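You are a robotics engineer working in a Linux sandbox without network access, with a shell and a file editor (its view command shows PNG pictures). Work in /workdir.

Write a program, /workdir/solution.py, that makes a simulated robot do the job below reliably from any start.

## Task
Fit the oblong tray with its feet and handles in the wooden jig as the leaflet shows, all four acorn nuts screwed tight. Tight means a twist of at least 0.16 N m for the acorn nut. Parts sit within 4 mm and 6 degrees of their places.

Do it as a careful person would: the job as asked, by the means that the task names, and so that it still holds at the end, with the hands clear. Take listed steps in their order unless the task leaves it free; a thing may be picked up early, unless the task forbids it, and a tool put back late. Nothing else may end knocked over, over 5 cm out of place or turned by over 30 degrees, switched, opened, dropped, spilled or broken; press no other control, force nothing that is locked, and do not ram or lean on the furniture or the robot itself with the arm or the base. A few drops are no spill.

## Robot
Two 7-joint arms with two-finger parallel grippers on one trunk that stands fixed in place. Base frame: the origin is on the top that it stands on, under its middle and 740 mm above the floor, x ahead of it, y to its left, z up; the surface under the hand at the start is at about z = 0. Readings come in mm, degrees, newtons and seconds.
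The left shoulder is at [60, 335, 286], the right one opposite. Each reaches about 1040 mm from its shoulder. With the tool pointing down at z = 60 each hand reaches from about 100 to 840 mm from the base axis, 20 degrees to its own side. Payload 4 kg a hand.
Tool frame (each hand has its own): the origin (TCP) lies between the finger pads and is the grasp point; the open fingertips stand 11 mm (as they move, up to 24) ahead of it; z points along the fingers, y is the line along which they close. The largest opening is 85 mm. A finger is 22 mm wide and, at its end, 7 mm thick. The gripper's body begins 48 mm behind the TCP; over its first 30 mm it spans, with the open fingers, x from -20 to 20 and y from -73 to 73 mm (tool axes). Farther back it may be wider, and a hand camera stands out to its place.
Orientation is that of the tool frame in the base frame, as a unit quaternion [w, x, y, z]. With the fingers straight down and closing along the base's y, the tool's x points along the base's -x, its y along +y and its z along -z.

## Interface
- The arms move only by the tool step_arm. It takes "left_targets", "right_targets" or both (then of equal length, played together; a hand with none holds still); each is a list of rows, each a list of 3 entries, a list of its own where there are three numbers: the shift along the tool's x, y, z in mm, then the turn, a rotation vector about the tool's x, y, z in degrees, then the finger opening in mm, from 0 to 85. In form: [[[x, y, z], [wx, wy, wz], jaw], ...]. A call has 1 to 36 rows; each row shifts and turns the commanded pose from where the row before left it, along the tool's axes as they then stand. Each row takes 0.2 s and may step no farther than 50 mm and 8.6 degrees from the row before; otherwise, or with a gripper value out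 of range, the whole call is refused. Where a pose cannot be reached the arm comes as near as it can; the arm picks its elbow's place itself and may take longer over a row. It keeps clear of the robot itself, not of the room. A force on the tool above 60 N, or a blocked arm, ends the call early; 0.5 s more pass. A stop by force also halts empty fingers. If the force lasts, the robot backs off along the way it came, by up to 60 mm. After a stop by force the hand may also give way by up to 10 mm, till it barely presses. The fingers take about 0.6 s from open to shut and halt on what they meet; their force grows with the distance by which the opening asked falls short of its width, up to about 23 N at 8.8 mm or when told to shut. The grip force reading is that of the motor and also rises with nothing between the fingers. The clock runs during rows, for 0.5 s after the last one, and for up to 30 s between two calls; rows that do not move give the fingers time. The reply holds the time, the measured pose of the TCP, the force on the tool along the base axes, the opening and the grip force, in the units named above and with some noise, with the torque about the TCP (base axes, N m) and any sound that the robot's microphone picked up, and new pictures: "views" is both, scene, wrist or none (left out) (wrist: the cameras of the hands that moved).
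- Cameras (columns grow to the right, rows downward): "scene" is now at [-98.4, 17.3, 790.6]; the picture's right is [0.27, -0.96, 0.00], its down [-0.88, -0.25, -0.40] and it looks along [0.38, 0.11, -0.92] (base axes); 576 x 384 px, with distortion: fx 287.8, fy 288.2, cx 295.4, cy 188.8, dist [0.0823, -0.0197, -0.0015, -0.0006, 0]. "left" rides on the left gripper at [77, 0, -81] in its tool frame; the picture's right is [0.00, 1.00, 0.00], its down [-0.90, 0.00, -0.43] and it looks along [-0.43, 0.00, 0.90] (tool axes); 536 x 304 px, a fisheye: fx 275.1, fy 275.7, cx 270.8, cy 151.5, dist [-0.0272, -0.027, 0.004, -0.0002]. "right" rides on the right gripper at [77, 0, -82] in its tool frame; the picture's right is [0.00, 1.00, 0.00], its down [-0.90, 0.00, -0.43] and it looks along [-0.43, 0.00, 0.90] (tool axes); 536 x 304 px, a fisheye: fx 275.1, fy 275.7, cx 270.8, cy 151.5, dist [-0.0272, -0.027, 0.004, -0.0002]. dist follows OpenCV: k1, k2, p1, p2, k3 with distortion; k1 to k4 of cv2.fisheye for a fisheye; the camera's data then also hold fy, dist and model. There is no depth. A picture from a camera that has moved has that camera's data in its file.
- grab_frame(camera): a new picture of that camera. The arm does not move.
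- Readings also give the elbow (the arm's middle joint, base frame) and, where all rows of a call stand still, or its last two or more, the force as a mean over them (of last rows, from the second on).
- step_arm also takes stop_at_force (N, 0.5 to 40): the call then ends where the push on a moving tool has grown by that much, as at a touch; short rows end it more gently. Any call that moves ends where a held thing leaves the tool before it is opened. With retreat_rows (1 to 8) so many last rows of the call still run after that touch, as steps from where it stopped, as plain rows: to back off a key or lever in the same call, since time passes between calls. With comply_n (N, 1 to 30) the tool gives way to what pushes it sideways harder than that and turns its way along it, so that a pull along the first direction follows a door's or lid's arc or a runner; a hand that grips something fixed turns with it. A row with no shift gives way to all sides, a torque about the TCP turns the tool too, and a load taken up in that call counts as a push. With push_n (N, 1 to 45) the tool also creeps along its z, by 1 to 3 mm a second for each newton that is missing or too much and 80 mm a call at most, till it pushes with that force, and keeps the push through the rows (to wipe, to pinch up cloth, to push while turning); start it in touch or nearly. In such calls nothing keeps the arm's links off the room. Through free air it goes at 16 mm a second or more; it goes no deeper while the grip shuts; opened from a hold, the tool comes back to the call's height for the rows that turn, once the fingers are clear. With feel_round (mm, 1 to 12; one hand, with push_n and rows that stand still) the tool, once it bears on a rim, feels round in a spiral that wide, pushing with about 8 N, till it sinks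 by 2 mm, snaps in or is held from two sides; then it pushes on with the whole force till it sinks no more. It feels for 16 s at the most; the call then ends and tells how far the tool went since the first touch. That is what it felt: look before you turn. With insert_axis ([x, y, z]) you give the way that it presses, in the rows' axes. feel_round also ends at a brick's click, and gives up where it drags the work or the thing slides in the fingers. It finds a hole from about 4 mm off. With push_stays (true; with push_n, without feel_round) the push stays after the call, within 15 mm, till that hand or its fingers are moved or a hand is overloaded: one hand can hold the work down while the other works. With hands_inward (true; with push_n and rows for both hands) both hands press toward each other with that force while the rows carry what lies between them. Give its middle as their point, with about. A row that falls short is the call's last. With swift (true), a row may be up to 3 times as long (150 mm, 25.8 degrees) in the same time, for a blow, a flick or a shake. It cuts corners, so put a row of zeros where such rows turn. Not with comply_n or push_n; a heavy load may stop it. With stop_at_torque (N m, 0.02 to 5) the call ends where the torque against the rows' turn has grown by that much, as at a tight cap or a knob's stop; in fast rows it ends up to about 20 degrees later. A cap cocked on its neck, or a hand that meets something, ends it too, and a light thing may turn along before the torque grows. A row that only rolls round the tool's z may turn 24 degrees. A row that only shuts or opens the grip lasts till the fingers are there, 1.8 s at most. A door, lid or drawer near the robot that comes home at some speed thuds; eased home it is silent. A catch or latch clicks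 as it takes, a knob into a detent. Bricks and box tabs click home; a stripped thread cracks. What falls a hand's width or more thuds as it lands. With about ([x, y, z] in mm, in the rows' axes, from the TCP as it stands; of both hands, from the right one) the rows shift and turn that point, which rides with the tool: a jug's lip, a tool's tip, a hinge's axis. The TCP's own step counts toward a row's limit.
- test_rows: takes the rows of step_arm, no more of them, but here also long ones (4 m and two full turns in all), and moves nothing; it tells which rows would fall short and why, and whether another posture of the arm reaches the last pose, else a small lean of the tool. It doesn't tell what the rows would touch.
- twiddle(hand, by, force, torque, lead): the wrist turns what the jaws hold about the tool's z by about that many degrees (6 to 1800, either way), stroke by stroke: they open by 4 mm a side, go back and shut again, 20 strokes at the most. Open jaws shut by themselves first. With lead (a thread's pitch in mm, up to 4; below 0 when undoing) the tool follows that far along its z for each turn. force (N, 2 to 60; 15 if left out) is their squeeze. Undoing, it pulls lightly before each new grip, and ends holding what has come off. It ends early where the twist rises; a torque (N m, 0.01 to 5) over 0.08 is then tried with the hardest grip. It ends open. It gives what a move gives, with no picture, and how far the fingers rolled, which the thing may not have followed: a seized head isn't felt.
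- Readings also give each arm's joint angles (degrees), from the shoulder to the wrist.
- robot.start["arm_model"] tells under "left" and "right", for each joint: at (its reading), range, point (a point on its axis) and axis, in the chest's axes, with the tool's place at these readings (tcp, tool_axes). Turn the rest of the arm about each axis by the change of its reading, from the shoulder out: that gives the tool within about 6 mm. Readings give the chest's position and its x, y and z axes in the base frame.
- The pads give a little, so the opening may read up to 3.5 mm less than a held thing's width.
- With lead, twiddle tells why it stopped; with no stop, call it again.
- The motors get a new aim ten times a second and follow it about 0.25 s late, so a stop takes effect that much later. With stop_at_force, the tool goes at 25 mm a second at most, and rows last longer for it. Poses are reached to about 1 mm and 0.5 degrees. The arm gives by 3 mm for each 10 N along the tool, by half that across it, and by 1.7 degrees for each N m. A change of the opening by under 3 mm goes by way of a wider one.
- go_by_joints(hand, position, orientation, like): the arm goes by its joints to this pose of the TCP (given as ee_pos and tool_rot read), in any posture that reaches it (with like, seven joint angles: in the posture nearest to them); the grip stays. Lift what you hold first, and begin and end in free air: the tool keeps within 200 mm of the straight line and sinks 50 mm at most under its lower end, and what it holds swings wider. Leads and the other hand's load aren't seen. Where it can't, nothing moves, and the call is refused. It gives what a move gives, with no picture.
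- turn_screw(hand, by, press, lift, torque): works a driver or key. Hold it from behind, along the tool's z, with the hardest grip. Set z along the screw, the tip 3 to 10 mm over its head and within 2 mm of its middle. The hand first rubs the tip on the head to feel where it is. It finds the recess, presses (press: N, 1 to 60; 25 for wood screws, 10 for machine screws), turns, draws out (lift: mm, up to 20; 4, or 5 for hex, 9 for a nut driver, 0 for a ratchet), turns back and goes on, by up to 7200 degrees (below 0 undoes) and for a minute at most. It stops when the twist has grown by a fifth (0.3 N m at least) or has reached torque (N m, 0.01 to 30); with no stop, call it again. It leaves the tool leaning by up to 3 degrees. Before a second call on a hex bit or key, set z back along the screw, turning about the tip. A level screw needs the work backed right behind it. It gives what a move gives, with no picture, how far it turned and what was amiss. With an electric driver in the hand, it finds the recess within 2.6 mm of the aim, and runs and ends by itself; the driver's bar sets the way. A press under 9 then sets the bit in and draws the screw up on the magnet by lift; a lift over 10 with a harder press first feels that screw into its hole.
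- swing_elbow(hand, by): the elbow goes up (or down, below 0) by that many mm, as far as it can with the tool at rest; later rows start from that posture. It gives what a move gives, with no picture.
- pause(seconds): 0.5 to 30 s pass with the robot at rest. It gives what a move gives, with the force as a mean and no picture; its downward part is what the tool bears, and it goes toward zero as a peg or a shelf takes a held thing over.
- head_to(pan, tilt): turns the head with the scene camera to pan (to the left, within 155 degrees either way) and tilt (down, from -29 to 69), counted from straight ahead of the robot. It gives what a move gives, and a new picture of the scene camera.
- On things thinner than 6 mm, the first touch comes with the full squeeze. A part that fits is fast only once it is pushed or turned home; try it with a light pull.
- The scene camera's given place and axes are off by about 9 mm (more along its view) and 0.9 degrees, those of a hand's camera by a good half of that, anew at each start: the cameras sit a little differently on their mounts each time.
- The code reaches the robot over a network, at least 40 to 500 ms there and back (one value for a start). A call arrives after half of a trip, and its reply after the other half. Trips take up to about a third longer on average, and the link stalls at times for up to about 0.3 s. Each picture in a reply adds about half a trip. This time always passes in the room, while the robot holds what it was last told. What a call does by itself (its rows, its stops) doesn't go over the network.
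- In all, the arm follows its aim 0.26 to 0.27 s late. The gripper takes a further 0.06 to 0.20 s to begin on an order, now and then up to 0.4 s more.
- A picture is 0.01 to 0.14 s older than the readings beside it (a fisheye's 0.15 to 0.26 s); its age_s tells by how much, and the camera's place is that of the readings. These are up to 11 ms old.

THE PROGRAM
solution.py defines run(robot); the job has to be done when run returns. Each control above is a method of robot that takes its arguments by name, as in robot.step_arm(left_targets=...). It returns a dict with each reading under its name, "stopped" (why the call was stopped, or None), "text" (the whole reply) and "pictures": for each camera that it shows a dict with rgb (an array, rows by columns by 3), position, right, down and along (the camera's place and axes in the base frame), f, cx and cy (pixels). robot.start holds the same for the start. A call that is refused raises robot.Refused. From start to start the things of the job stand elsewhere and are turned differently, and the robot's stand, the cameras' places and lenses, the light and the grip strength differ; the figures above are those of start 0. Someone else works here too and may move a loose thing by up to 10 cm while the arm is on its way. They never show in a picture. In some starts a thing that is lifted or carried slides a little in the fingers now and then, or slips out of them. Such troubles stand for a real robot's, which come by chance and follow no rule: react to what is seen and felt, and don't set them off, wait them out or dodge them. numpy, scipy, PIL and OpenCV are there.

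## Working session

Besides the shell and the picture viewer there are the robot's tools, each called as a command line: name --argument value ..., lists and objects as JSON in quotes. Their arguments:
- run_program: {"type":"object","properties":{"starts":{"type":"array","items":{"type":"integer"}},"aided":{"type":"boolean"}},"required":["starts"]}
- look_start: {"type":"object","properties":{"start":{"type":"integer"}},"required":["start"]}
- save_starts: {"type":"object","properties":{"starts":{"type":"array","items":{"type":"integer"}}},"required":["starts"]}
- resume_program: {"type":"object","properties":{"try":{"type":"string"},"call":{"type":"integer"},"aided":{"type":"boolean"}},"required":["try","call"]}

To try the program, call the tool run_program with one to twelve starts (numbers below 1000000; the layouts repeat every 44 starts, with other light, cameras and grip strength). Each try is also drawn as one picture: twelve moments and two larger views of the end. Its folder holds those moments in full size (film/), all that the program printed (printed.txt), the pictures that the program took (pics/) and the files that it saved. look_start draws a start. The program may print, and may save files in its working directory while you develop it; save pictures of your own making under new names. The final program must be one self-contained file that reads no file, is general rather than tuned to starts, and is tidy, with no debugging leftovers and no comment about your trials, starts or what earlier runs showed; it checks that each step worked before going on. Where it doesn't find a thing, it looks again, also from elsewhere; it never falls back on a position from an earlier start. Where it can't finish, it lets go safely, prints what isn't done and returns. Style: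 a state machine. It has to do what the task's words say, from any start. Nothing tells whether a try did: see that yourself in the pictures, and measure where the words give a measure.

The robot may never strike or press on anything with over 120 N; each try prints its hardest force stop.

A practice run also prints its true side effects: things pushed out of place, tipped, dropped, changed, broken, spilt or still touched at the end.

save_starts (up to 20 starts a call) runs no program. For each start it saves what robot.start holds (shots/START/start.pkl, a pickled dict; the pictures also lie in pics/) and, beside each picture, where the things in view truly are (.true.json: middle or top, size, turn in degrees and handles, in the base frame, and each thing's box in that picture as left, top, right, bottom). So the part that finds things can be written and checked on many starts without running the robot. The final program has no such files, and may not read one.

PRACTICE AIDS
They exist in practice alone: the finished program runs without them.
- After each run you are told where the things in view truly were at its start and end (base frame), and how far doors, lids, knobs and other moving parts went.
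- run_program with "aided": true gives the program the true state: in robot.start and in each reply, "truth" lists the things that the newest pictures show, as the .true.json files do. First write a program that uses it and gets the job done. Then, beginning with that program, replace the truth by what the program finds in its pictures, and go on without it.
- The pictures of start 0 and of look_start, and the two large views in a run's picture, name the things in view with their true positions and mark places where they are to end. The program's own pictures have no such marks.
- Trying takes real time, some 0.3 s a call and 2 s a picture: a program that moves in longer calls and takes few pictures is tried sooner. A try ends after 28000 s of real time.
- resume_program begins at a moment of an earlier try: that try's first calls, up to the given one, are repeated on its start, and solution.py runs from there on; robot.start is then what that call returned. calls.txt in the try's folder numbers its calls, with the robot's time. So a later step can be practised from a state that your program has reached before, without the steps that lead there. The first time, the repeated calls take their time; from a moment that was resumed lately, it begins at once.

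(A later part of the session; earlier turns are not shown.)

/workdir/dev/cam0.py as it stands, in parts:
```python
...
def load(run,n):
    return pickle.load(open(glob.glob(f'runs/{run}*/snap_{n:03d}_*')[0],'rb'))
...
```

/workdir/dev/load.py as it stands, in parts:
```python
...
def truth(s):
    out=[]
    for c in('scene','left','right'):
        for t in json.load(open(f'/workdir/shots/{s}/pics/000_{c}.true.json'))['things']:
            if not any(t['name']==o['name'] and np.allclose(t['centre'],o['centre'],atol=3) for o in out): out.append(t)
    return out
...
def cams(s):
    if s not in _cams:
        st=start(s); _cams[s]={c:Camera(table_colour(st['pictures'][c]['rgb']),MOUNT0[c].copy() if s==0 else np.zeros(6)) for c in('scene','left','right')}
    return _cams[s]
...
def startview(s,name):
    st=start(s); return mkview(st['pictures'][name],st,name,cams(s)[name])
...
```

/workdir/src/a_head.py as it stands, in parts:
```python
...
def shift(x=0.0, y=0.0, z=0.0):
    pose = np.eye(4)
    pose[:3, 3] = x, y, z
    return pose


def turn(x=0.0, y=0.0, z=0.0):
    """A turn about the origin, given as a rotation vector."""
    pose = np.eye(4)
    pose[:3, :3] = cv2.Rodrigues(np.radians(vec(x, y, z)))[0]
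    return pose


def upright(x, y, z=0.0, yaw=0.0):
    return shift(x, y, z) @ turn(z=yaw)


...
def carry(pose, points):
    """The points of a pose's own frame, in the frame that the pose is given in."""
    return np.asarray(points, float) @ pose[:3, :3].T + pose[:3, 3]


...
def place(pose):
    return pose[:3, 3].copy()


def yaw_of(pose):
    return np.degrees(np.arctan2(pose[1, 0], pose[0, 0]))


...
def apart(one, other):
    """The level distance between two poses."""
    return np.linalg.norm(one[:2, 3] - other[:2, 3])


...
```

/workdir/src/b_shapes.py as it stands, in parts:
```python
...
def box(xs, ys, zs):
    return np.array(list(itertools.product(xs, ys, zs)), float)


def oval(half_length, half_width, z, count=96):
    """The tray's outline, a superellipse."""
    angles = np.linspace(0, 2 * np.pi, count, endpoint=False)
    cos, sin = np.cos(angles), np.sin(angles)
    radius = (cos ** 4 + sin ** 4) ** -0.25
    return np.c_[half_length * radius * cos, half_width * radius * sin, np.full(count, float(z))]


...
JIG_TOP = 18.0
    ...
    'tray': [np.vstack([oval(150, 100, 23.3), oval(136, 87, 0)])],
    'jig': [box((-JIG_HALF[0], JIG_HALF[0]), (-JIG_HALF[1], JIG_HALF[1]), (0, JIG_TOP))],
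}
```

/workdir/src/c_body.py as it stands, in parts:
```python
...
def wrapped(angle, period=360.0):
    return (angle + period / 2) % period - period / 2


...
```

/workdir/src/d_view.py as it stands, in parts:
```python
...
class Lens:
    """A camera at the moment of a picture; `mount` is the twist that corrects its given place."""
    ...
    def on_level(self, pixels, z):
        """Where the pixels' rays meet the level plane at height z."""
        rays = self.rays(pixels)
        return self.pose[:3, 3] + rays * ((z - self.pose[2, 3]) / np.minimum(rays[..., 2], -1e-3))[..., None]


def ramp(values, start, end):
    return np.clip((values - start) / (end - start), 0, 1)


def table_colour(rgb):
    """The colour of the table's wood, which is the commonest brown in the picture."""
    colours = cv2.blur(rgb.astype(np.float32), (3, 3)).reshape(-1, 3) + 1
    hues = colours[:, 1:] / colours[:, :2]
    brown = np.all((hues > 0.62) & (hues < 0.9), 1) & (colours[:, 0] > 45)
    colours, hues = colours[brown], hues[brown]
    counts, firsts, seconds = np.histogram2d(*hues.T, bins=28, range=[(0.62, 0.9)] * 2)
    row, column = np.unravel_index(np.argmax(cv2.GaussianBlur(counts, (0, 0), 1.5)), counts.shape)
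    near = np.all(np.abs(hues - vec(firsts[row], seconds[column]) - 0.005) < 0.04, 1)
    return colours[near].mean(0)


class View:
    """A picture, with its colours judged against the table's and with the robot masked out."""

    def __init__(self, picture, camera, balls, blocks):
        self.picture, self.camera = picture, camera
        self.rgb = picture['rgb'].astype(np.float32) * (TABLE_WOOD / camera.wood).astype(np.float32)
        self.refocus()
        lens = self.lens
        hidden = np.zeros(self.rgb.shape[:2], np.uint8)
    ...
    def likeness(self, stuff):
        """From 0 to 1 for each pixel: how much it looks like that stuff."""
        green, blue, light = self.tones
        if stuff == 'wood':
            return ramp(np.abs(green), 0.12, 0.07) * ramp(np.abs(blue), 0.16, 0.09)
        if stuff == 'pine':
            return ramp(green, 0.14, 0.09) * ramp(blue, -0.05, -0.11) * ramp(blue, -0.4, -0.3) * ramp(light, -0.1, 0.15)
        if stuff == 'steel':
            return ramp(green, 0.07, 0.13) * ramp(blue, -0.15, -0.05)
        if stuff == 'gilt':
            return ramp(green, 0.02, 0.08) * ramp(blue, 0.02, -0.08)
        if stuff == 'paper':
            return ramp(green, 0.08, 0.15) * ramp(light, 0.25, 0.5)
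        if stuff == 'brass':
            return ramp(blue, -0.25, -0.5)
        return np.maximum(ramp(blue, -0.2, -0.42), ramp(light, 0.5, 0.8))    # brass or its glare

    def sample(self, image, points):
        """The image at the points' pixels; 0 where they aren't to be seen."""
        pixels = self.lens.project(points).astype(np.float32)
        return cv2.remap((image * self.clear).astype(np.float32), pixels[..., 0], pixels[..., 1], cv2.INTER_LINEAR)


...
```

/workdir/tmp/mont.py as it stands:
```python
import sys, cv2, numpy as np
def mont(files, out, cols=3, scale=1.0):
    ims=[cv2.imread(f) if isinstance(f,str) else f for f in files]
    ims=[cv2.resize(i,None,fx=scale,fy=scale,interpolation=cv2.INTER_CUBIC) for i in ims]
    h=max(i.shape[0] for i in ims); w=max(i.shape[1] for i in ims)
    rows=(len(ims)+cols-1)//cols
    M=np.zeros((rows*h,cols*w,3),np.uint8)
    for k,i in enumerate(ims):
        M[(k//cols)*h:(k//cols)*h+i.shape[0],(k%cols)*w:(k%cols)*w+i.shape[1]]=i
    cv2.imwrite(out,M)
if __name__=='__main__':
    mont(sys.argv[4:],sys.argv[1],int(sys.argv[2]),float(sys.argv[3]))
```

View /workdir/tmp/m.png

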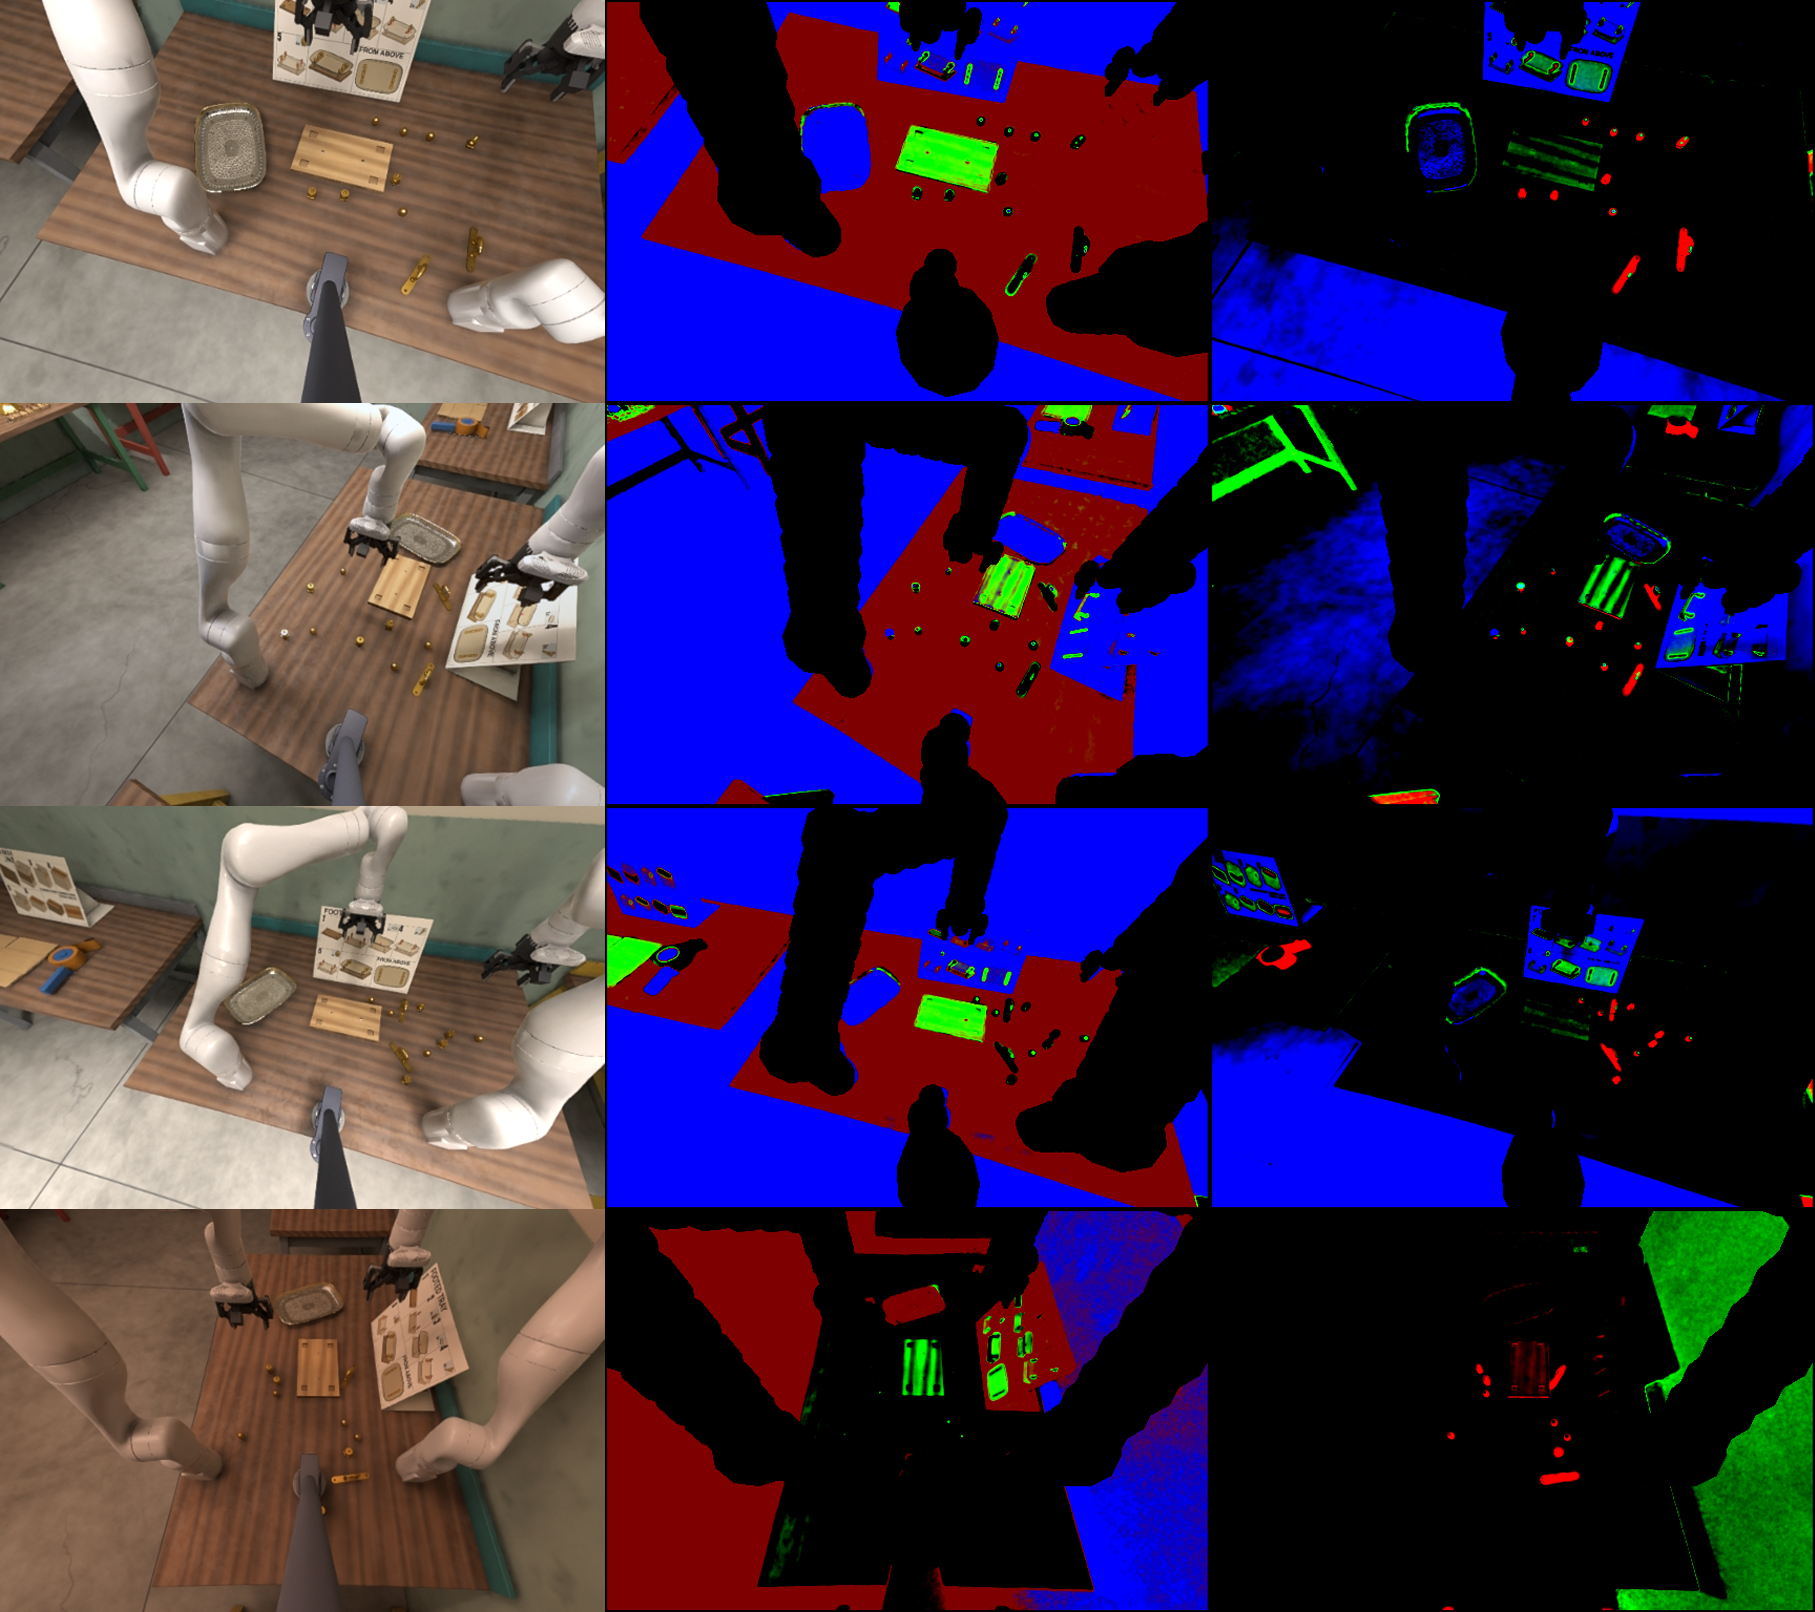

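```bash
cd /workdir && python - <<'EOF'
s=open('/workdir/src/d_view.py').read()
a=s.index("def table_colour"); b=s.index("class View")
s=s[:a]+'''def table_colour(picture):
    """The colour of the table's wood: the reddest of the common colours in front of the robot."""
    colours = cv2.blur(picture['rgb'].astype(np.float32), (3, 3))[::3, ::3] + 1
    rows, columns = np.indices(colours.shape[:2]) * 3
    ground = Lens(picture).on_level(np.stack([columns, rows], -1), 0)
    hues = colours[..., 1:] / colours[..., :2]
    brown = (np.all((hues > 0.6) & (hues < 0.92), -1) & (colours[..., 0] > 45)
             & np.all(np.abs(ground[..., :2] - (350, 0)) < 480, -1))
    colours, hues = colours[brown], hues[brown]
    near = hues[:, 0] < np.percentile(hues[:, 0], 15) + 0.05
    for _ in range(6):
        near = np.all(np.abs(hues - np.median(hues[near], 0)) < 0.05, 1)
    return colours[near].mean(0)


'''+s[b:]
s=s.replace("""        if stuff == 'brass':
            return ramp(blue, -0.25, -0.5)
        return np.maximum(ramp(blue, -0.2, -0.42), ramp(light, 0.5, 0.8))    # brass or its glare
""","""        if stuff == 'glare':
            return ramp(green, 0.06, 0.14) * ramp(light, 0.3, 0.5)
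        return ramp(blue, -0.22, -0.46)     # brass
""")
s=s.replace("""        if stuff == 'gilt':
            return ramp(green, 0.02, 0.08) * ramp(blue, 0.02, -0.08)
""","")
s=s.replace("return ramp(green, 0.07, 0.13) * ramp(blue, -0.15, -0.05)","return ramp(green, 0.07, 0.13)")
s=s.replace("return ramp(green, 0.08, 0.15) * ramp(light, 0.25, 0.5)","return ramp(green, 0.08, 0.15) * ramp(light, 0.1, 0.45)")
open('/workdir/src/d_view.py','w').write(s)
s=open('/workdir/dev/load.py').read()
s=s.replace("table_colour(st['pictures'][c]['rgb'])","table_colour(st['pictures'][c])")
open('/workdir/dev/load.py','w').write(s)
s=open('/workdir/src/b_shapes.py').read()
s=s.replace("""    'jig': [box(""","""    'leaflet': [np.vstack([box((-210, 210), (-96, 96), (0,)), box((-210, 210), (42,), (265,))])],
    'jig': [box(""")
open('/workdir/src/b_shapes.py','w').write(s)
EOF
cat > src/e_find.py <<'EOF'


# ---------------------------------------------------------------- finding the large things

CELL = 8.0
FLOOR_PLAN = np.stack(np.meshgrid(np.arange(-300, 1400, CELL), np.arange(-1000, 1000, CELL), indexing='ij'), -1)
BORDER = 36     # cells


def frame_points(half_x, half_y, z, count=9):
    steps = np.linspace(-1, 1, count)
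    return np.vstack([box(half_x * steps, (-half_y, half_y), (z,)), box((-half_x, half_x), half_y * steps[1:-1], (z,))])


def sheet_points(xs, heights):
    return np.array([(x, -96 + z * 138 / 265, z) for x in xs for z in heights])


# What each thing looks like: stuff, points where it shows, and their weight together.
LOOKS = {
    'jig': [('pine', np.vstack([frame_points(125, 70, JIG_TOP), frame_points(70, 35, JIG_TOP, 5)]), 0.7),
            ('wood', frame_points(158, 103, 10), 0.3), ('pine', frame_points(147, 92, JIG_TOP), -0.5)],
    'tray': [('steel', np.vstack([oval(138, 88, 20, 32), oval(90, 50, 20, 16)]), 0.6),
             ('wood', oval(172, 122, 20, 32), 0.4), ('steel', oval(164, 114, 20, 32), -0.2)],
    'leaflet': [('paper', sheet_points(np.linspace(-196, 196, 9), (12, 70, 130, 190, 250)), 0.8),
                ('paper', sheet_points((-228, 228), (12, 70, 130, 190, 250)), -0.4),
                ('paper', box(np.linspace(-196, 196, 9), (-112,), (0,)), -0.3),
                ('wood', box(np.linspace(-196, 196, 9), (-112,), (0,)), 0.2)],
}


def floor_plan(view, image, z):
    return view.sample(image, np.dstack([FLOOR_PLAN, np.full(FLOOR_PLAN.shape[:2], z)]))


def search(view, kind, yaws, around=(450, 0), radius=750):
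    """The upright pose at which the view looks most like that thing, and its score (at most 1)."""
    plans = {}
    for stuff, points, _ in LOOKS[kind]:
        for z in set(points[:, 2]):
            plans[stuff, z] = np.pad(floor_plan(view, view.likeness(stuff), z), BORDER)
    allowed = np.linalg.norm(FLOOR_PLAN - around, axis=-1) < radius
    (top, left), (bottom, right) = np.argwhere(allowed).min(0), np.argwhere(allowed).max(0) + 1
    best = (None, 0.0)
    for yaw in yaws:
        scores = np.where(allowed, 0, -9).astype(np.float32)[top:bottom, left:right]
        for stuff, points, weight in LOOKS[kind]:
            cells = np.round(carry(turn(z=yaw), points)[:, :2] / CELL).astype(int) + BORDER
            scores = scores + weight / len(points) * sum(plans[stuff, z][top + i:bottom + i, left + j:right + j]
                                                         for (i, j), z in zip(cells, points[:, 2]))
        scores = cv2.blur(scores, (3, 3))
        row, column = np.unravel_index(np.argmax(scores), scores.shape)
        if scores[row, column] > best[1]:
            best = (upright(*FLOOR_PLAN[top + row, left + column], 0, yaw), scores[row, column])
    return best


def find_wall(view, jig, leaflet):
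    """The table's edge behind the leaflet, where the wall is: a pose whose y points into it."""
    yaw = yaw_of(jig) + 90 * round(wrapped(yaw_of(leaflet) - yaw_of(jig)) / 90)
    along = upright(*place(leaflet), yaw)
    depths = np.arange(0, 400, 4.0)
    points = carry(along, np.stack(np.meshgrid(np.arange(-800, 800, 8.0), depths, [0.0]), -1)[:, :, 0])
    wood = view.sample(view.likeness('wood'), points).sum(1)
    drops = wood[:-4] - wood[4:]
    return along @ shift(y=depths[2:-2][np.argmax(drops)])
EOF
cat > tmp/t5.py <<'EOF'
exec(open('dev/load.py').read())
ims=[]; out={}
for s in range(30):
    v=startview(s,'scene'); t0=time.time(); T=truth(s)
    jig,sj=search(v,'jig',range(0,180,5)); tray,stt=search(v,'tray',range(0,180,6))
    lf,sl=search(v,'leaflet',[yaw_of(jig)+a+b for a in(0,90,180,270) for b in range(-16,17,4)],place(jig)[:2],550)
    wall=find_wall(v,jig,lf)
    def err(P,name,per):
        t=[t for t in T if name in t['name']]
        return np.r_[place(P)[:2]-t[0]['centre'][:2],wrapped(yaw_of(P)-t[0]['yaw'],per)].round() if t else None
    print(s,'jig',place(jig)[:2],round(yaw_of(jig)),f'{sj:.2f}','tray',err(tray,'oblong',180),f'{stt:.2f}','leaf',err(lf,'leaflet',360),f'{sl:.2f}','wall',place(wall)[:2].round(),round(yaw_of(wall)),round(apart(wall,lf)),f'{time.time()-t0:.1f}s',[ (c.wood[1:]/c.wood[:2]).round(2) for c in cams(s).values()])
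    out[s]=dict(jig=jig,wall=wall)
pickle.dump(out,open('dev/layouts.pkl','wb'))
EOF
python tmp/t5.py
```

```text
0 jig [380.  56.] 85 0.86 tray [-2.  7. -1.] 0.78 leaf [-849.   88.  169.] 0.60 wall [-140.  225.] 85 8 0.3s [array([0.77, 0.8 ], dtype=float32), array([0.76, 0.79], dtype=float32), array([0.76, 0.79], dtype=float32)]
1 jig [588.  40.] 5 0.81 tray [-348. -421.  -19.] 0.65 leaf [ -8. 876. 179.] 0.61 wall [619. 576.] 5 8 0.3s [array([0.77, 0.78], dtype=float32), array([0.77, 0.77], dtype=float32), array([0.76, 0.76], dtype=float32)]
2 jig [380.  56.] 85 0.84 tray [ 331. -231.   53.] 0.65 leaf [-4. -4. -3.] 0.76 wall [827.  44.] -95 136 0.3s [array([0.76, 0.78], dtype=float32), array([0.79, 0.79], dtype=float32), array([0.77, 0.79], dtype=float32)]
3 jig [348.  56.] 90 0.81 tray [ 46. -32.   2.] 0.68 leaf [17.  1. -1.] 0.60 wall [784.  96.] -90 92 0.3s [array([0.79, 0.76], dtype=float32), array([0.79, 0.76], dtype=float32), array([0.78, 0.75], dtype=float32)]
4 jig [540. -16.] 0 0.76 tray [-25.  16.  -2.] 0.79 leaf [-17.  14.   0.] 0.78 wall [ 524. -456.] 180 120 0.3s [array([0.77, 0.75], dtype=float32), array([0.76, 0.75], dtype=float32), array([0.72, 0.71], dtype=float32)]
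5 jig [556. -40.] 175 0.85 tray [  7. -25. -10.] 0.80 leaf [-40. 831. 173.] 0.66 wall [597. 512.] -5 8 0.3s [array([0.78, 0.77], dtype=float32), array([0.77, 0.78], dtype=float32), array([0.8 , 0.78], dtype=float32)]
6 jig [364. 200.] 85 0.81 tray [-9. -5.  6.] 0.71 leaf [-9. -4.  0.] 0.64 wall [768. 289.] -95 76 0.3s [array([0.76, 0.78], dtype=float32), array([0.76, 0.77], dtype=float32), array([0.76, 0.77], dtype=float32)]
7 jig [612.  24.] 5 0.85 tray [-437. -439.   42.] 0.68 leaf [-37.   0.   0.] 0.63 wall [ 533. -408.] -175 104 0.3s [array([0.79, 0.8 ], dtype=float32), array([0.79, 0.79], dtype=float32), array([0.8, 0.8], dtype=float32)]
8 jig [628.   8.] 175 0.71 tray [ 43. -22. -15.] 0.76 leaf [-33. -13.   1.] 0.59 wall [ 504. -443.] 175 132 0.3s [array([0.74, 0.74], dtype=float32), array([0.84, 0.79], dtype=float32), array([0.77, 0.75], dtype=float32)]
9 jig [388. -16.] 90 0.84 tray [ 12. -48.  32.] 0.66 leaf [  5. -21.   0.] 0.63 wall [820. -48.] -90 160 0.3s [array([0.84, 0.86], dtype=float32), array([0.81, 0.82], dtype=float32), array([0.85, 0.83], dtype=float32)]
10 jig [476.  32.] 0 0.83 tray [15.  1.  1.] 0.90 leaf [18.  7.  0.] 0.79 wall [396. 480.] 0 120 0.3s [array([0.79, 0.8 ], dtype=float32), array([0.8, 0.8], dtype=float32), array([0.74, 0.76], dtype=float32)]
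11 jig [548. -24.] 175 0.84 tray [-19.   5.  -9.] 0.84 leaf [-17.  11.  -2.] 0.68 wall [ 545. -400.] 175 40 0.3s [array([0.81, 0.81], dtype=float32), array([0.83, 0.82], dtype=float32), array([0.84, 0.82], dtype=float32)]
12 jig [324.  -8.] 85 0.82 tray [-3. -8. -3.] 0.75 leaf [-10.  -5.   0.] 0.59 wall [724. -63.] -95 80 0.3s [array([0.72, 0.74], dtype=float32), array([0.74, 0.74], dtype=float32), array([0.72, 0.72], dtype=float32)]
13 jig [596.   8.] 0 0.81 tray [-244. -325.  -74.] 0.70 leaf [-224.  786.  178.] 0.78 wall [484. 544.] 0 8 0.3s [array([0.8 , 0.84], dtype=float32), array([0.77, 0.8 ], dtype=float32), array([0.79, 0.81], dtype=float32)]
14 jig [332.  24.] 90 0.86 tray [ 7. 32. -4.] 0.83 leaf [ 7. 23. -1.] 0.79 wall [792. -40.] -90 172 0.3s [array([0.76, 0.8 ], dtype=float32), array([0.75, 0.78], dtype=float32), array([0.74, 0.78], dtype=float32)]
15 jig [468. -24.] 0 0.85 tray [25. -3. -5.] 0.83 leaf [9. 0. 1.] 0.79 wall [ 484. -468.] -180 108 0.2s [array([0.68, 0.73], dtype=float32), array([0.77, 0.79], dtype=float32), array([0.78, 0.8 ], dtype=float32)]
16 jig [372. 112.] 85 0.85 tray [ 242. -296.    3.] 0.64 leaf [-9.  8.  1.] 0.73 wall [831. 172.] -95 228 0.3s [array([0.77, 0.78], dtype=float32), array([0.74, 0.74], dtype=float32), array([0.77, 0.77], dtype=float32)]
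17 jig [292. -48.] 85 0.82 tray [12. -5.  0.] 0.89 leaf [ 12. -12.  -1.] 0.81 wall [763. -39.] -95 168 0.3s [array([0.74, 0.77], dtype=float32), array([0.76, 0.78], dtype=float32), array([0.82, 0.82], dtype=float32)]
18 jig [340. 160.] 85 0.86 tray [13.  6.  1.] 0.68 leaf [20. -1. -2.] 0.74 wall [744.  24.] -95 92 0.3s [array([0.74, 0.78], dtype=float32), array([0.75, 0.75], dtype=float32), array([0.74, 0.75], dtype=float32)]
19 jig [380.  48.] 90 0.87 tray [  3. -15.  15.] 0.71 leaf [8. 3. 1.] 0.70 wall [820. 112.] -90 120 0.3s [array([0.79, 0.78], dtype=float32), array([0.77, 0.76], dtype=float32), array([0.79, 0.8 ], dtype=float32)]
20 jig [532. -32.] 175 0.85 tray [-38. -18.  -2.] 0.73 leaf [-28.   3.   0.] 0.77 wall [ 438. -503.] 175 160 0.3s [array([0.78, 0.83], dtype=float32), array([0.82, 0.82], dtype=float32), array([0.79, 0.83], dtype=float32)]
21 jig [556. -24.] 0 0.82 tray [ 2. 11. -3.] 0.76 leaf [ -82.  811. -177.] 0.75 wall [516. 596.] 0 76 0.3s [array([0.78, 0.77], dtype=float32), array([0.78, 0.76], dtype=float32), array([0.74, 0.75], dtype=float32)]
22 jig [284.  72.] 85 0.84 tray [ 288. -227.  -21.] 0.64 leaf [ 7. 26.  2.] 0.81 wall [771.  49.] -95 176 0.3s [array([0.73, 0.75], dtype=float32), array([0.7, 0.7], dtype=float32), array([0.73, 0.73], dtype=float32)]
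23 jig [548. -48.] 175 0.83 tray [ -9. -27.  -5.] 0.90 leaf [ -5. -23.  -1.] 0.68 wall [ 625. -504.] 175 128 0.3s [array([0.78, 0.79], dtype=float32), array([0.79, 0.79], dtype=float32), array([0.77, 0.78], dtype=float32)]
24 jig [356.  64.] 85 0.81 tray [-26.   4.   1.] 0.76 leaf [-29.   3.  -3.] 0.68 wall [740.  66.] -95 64 0.3s [array([0.76, 0.73], dtype=float32), array([0.74, 0.7 ], dtype=float32), array([0.73, 0.71], dtype=float32)]
25 jig [596.   8.] 5 0.79 tray [ -3. -22.  -4.] 0.88 leaf [-184.  809. -177.] 0.70 wall [443. 528.] 5 8 0.3s [array([0.72, 0.73], dtype=float32), array([0.78, 0.77], dtype=float32), array([0.74, 0.76], dtype=float32)]
26 jig [396.  64.] 90 0.86 tray [18. -5. 25.] 0.72 leaf [19. 16.  1.] 0.72 wall [840.  56.] -90 116 0.3s [array([0.75, 0.74], dtype=float32), array([0.76, 0.74], dtype=float32), array([0.77, 0.74], dtype=float32)]
27 jig [316. 144.] 95 0.81 tray [  6. -11. -26.] 0.69 leaf [-19.  -5.  -0.] 0.77 wall [720. 167.] -85 84 0.3s [array([0.75, 0.75], dtype=float32), array([0.78, 0.75], dtype=float32), array([0.79, 0.75], dtype=float32)]
28 jig [364.  -8.] 90 0.85 tray [ -8. -17.  -1.] 0.84 leaf [-16.  -6.   3.] 0.73 wall [804.  40.] -90 120 0.3s [array([0.8 , 0.83], dtype=float32), array([0.76, 0.79], dtype=float32), array([0.8, 0.8], dtype=float32)]
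29 jig [620.  24.] 0 0.77 tray [26. -2. -2.] 0.85 leaf [-289.  718.  177.] 0.58 wall [436. 788.] 0 292 0.3s [array([0.77, 0.76], dtype=float32), array([0.77, 0.74], dtype=float32), array([0.79, 0.76], dtype=float32)]
```

```bash
cd /workdir && python - <<'EOF'
s=open('/workdir/src/e_find.py').read()
a=s.index("# What each thing"); b=s.index("def find_wall")
s=s[:a]+'''# What each thing looks like: kinds of stuff, and the points where each shows.
LOOKS = {
    'jig': [('pine', frame_points(125, 70, JIG_TOP)), ('pine', frame_points(70, 35, JIG_TOP, 5)),
            ('wood', frame_points(152, 97, JIG_TOP))],
    'tray': [('steel', oval(136, 86, 20, 32)), ('steel', oval(90, 50, 20, 16)), ('wood', oval(168, 118, 20, 32))],
    'leaflet': [('paper', sheet_points(np.linspace(-170, 170, 7), (70, 130, 190, 250))),
                ('paper', np.vstack([sheet_points(np.linspace(-196, 196, 9), (12,)), sheet_points((-196, 196), (70, 130))])),
                ('wood', box(np.linspace(-196, 196, 9), (-112,), (0,))),
                ('wood', np.vstack([sheet_points((-228, 228), (12, 70)), box((-240, 240), (-90, -50), (0,))]))],
}


def search(view, kind, yaws, around=(450, 0), radius=750):
    """The upright pose at which the view looks most like that thing, and its score (at most 1)."""
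    plans = {}
    for stuff, points in LOOKS[kind]:
        for z in set(points[:, 2]):
            level = np.dstack([FLOOR_PLAN, np.full(FLOOR_PLAN.shape[:2], z)])
            plans[stuff, z] = np.pad(view.sample(view.likeness(stuff) - 0.4, level), BORDER) + 0.4
    allowed = np.linalg.norm(FLOOR_PLAN - around, axis=-1) < radius
    (top, left), (bottom, right) = np.argwhere(allowed).min(0), np.argwhere(allowed).max(0) + 1
    best = (None, 0.0)
    for yaw in yaws:
        scores = allowed[top:bottom, left:right].astype(np.float32)
        for stuff, points in LOOKS[kind]:
            cells = np.round(carry(turn(z=yaw), points)[:, :2] / CELL).astype(int) + BORDER
            scores *= sum(plans[stuff, z][top + i:bottom + i, left + j:right + j]
                          for (i, j), z in zip(cells, points[:, 2])) / len(points)
        scores = cv2.blur(scores, (3, 3))
        row, column = np.unravel_index(np.argmax(scores), scores.shape)
        if scores[row, column] > best[1]:
            best = (upright(*FLOOR_PLAN[top + row, left + column], 0, yaw), scores[row, column])
    return best


'''+s[b:]
open('/workdir/src/e_find.py','w').write(s)
EOF
sed -i "s/,\[ (c.wood.*\])$/)/" tmp/t5.py; python tmp/t5.py
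```

```text
0 jig [380.  56.] 85 0.79 tray [-2.  7. -1.] 0.68 leaf [7. 8. 1.] 0.46 wall [792. 138.] -95 68 0.3s
1 jig [588.  40.] 5 0.60 tray [-356. -421.  -13.] 0.42 leaf [-112.  892.  179.] 0.24 wall [515. 592.] 5 8 0.3s
2 jig [372.  56.] 85 0.71 tray [ 331. -231.   41.] 0.43 leaf [-4. -4. -3.] 0.70 wall [827.  44.] -95 136 0.2s
3 jig [340.  56.] 85 0.67 tray [14.  8.  2.] 0.53 leaf [17.  1. -2.] 0.57 wall [748.  91.] -95 56 0.2s
4 jig [532. -16.] 175 0.56 tray [-25.  16.  -2.] 0.60 leaf [-9. 14. -1.] 0.35 wall [ 526. -404.] 175 68 0.2s
5 jig [556. -40.] 175 0.71 tray [ -1. -17.  -4.] 0.68 leaf [-8. -9.  1.] 0.21 wall [ 614. -495.] 175 160 0.3s
6 jig [372. 200.] 95 0.64 tray [-9. -5.  0.] 0.59 leaf [-9. -4. -2.] 0.55 wall [724. 299.] -85 32 0.2s
7 jig [604.  24.] 5 0.72 tray [-437. -439.   36.] 0.46 leaf [-29.   0.   0.] 0.36 wall [ 541. -408.] -175 104 0.2s
8 jig [612.   8.] 175 0.49 tray [ 35. -14.  -3.] 0.62 leaf [ 23. -13.   1.] 0.30 wall [ 560. -447.] 175 136 0.3s
9 jig [380. -16.] 85 0.68 tray [  4. -24.   8.] 0.40 leaf [  5. -21.  -1.] 0.34 wall [851. -65.] -95 192 0.2s
10 jig [476.  32.] 0 0.74 tray [15.  1.  1.] 0.83 leaf [18.  7.  0.] 0.43 wall [396. 480.] 0 120 0.2s
11 jig [540. -24.] 5 0.73 tray [-19.   5.  -3.] 0.68 leaf [-9. 11.  0.] 0.39 wall [ 560. -404.] -175 44 0.2s
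12 jig [324.  -8.] 85 0.67 tray [-3. -8. -3.] 0.63 leaf [-10. -13.   0.] 0.49 wall [712. -70.] -95 68 0.2s
13 jig [588.   8.] 5 0.66 tray [-244. -325.  -74.] 0.54 leaf [-224.  786.  179.] 0.28 wall [483. 544.] 5 8 0.3s
14 jig [332.  24.] 85 0.80 tray [ 7. 32. -4.] 0.72 leaf [ 7. 23. -2.] 0.62 wall [748. -51.] -95 128 0.3s
15 jig [468. -24.] 175 0.72 tray [25. -3. -5.] 0.72 leaf [17.  0.  0.] 0.50 wall [ 478. -519.] 175 160 0.3s
16 jig [372. 112.] 85 0.74 tray [-6.  8. -9.] 0.42 leaf [-9.  8.  1.] 0.57 wall [831. 172.] -95 228 0.3s
17 jig [284. -56.] 85 0.69 tray [12. -5. -6.] 0.81 leaf [ 12. -12.  -1.] 0.66 wall [763. -39.] -95 168 0.3s
18 jig [340. 160.] 85 0.77 tray [21.  6.  7.] 0.55 leaf [20.  7. -2.] 0.66 wall [748.  32.] -95 96 0.3s
19 jig [380.  48.] 85 0.78 tray [-5.  1. -3.] 0.60 leaf [8. 3. 0.] 0.52 wall [784. 105.] -95 84 0.3s
20 jig [532. -32.] 175 0.71 tray [-38. -18.   4.] 0.53 leaf [-20.  -5.   0.] 0.41 wall [ 447. -503.] 175 152 0.3s
21 jig [556. -24.] 175 0.68 tray [ 2. 11.  3.] 0.60 leaf [ -58.  811. -178.] 0.30 wall [549. 628.] -5 108 0.3s
22 jig [284.  72.] 85 0.73 tray [ 8. 29. -9.] 0.39 leaf [ 7. 26.  2.] 0.69 wall [771.  49.] -95 176 0.3s
23 jig [548. -48.] 5 0.69 tray [ -9. -27.   1.] 0.81 leaf [-45. -23.   1.] 0.26 wall [ 605. -476.] -175 100 0.3s
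24 jig [356.  64.] 85 0.62 tray [-26.   4.  -5.] 0.65 leaf [-21.   3.  -3.] 0.59 wall [740.  67.] -95 56 0.3s
25 jig [588.   8.] 5 0.61 tray [ -3. -22. -10.] 0.71 leaf [-64. -15.  -1.] 0.26 wall [ 573. -408.] -175 104 0.3s
26 jig [396.  64.] 85 0.77 tray [18. 19.  1.] 0.59 leaf [19. 16.  0.] 0.56 wall [808.  49.] -95 84 0.3s
27 jig [316. 144.] 85 0.67 tray [-18.  -3.  -2.] 0.55 leaf [-19.   3.   2.] 0.65 wall [692. 163.] -95 56 0.3s
28 jig [364.  -8.] 85 0.77 tray [-16. -17.  -1.] 0.76 leaf [-8. -6.  2.] 0.65 wall [752.  35.] -95 60 0.3s
29 jig [620.  16.] 5 0.54 tray [26. -2. -8.] 0.65 leaf [15. -2.  2.] 0.19 wall [ 757. -415.] -175 192 0.3s
```

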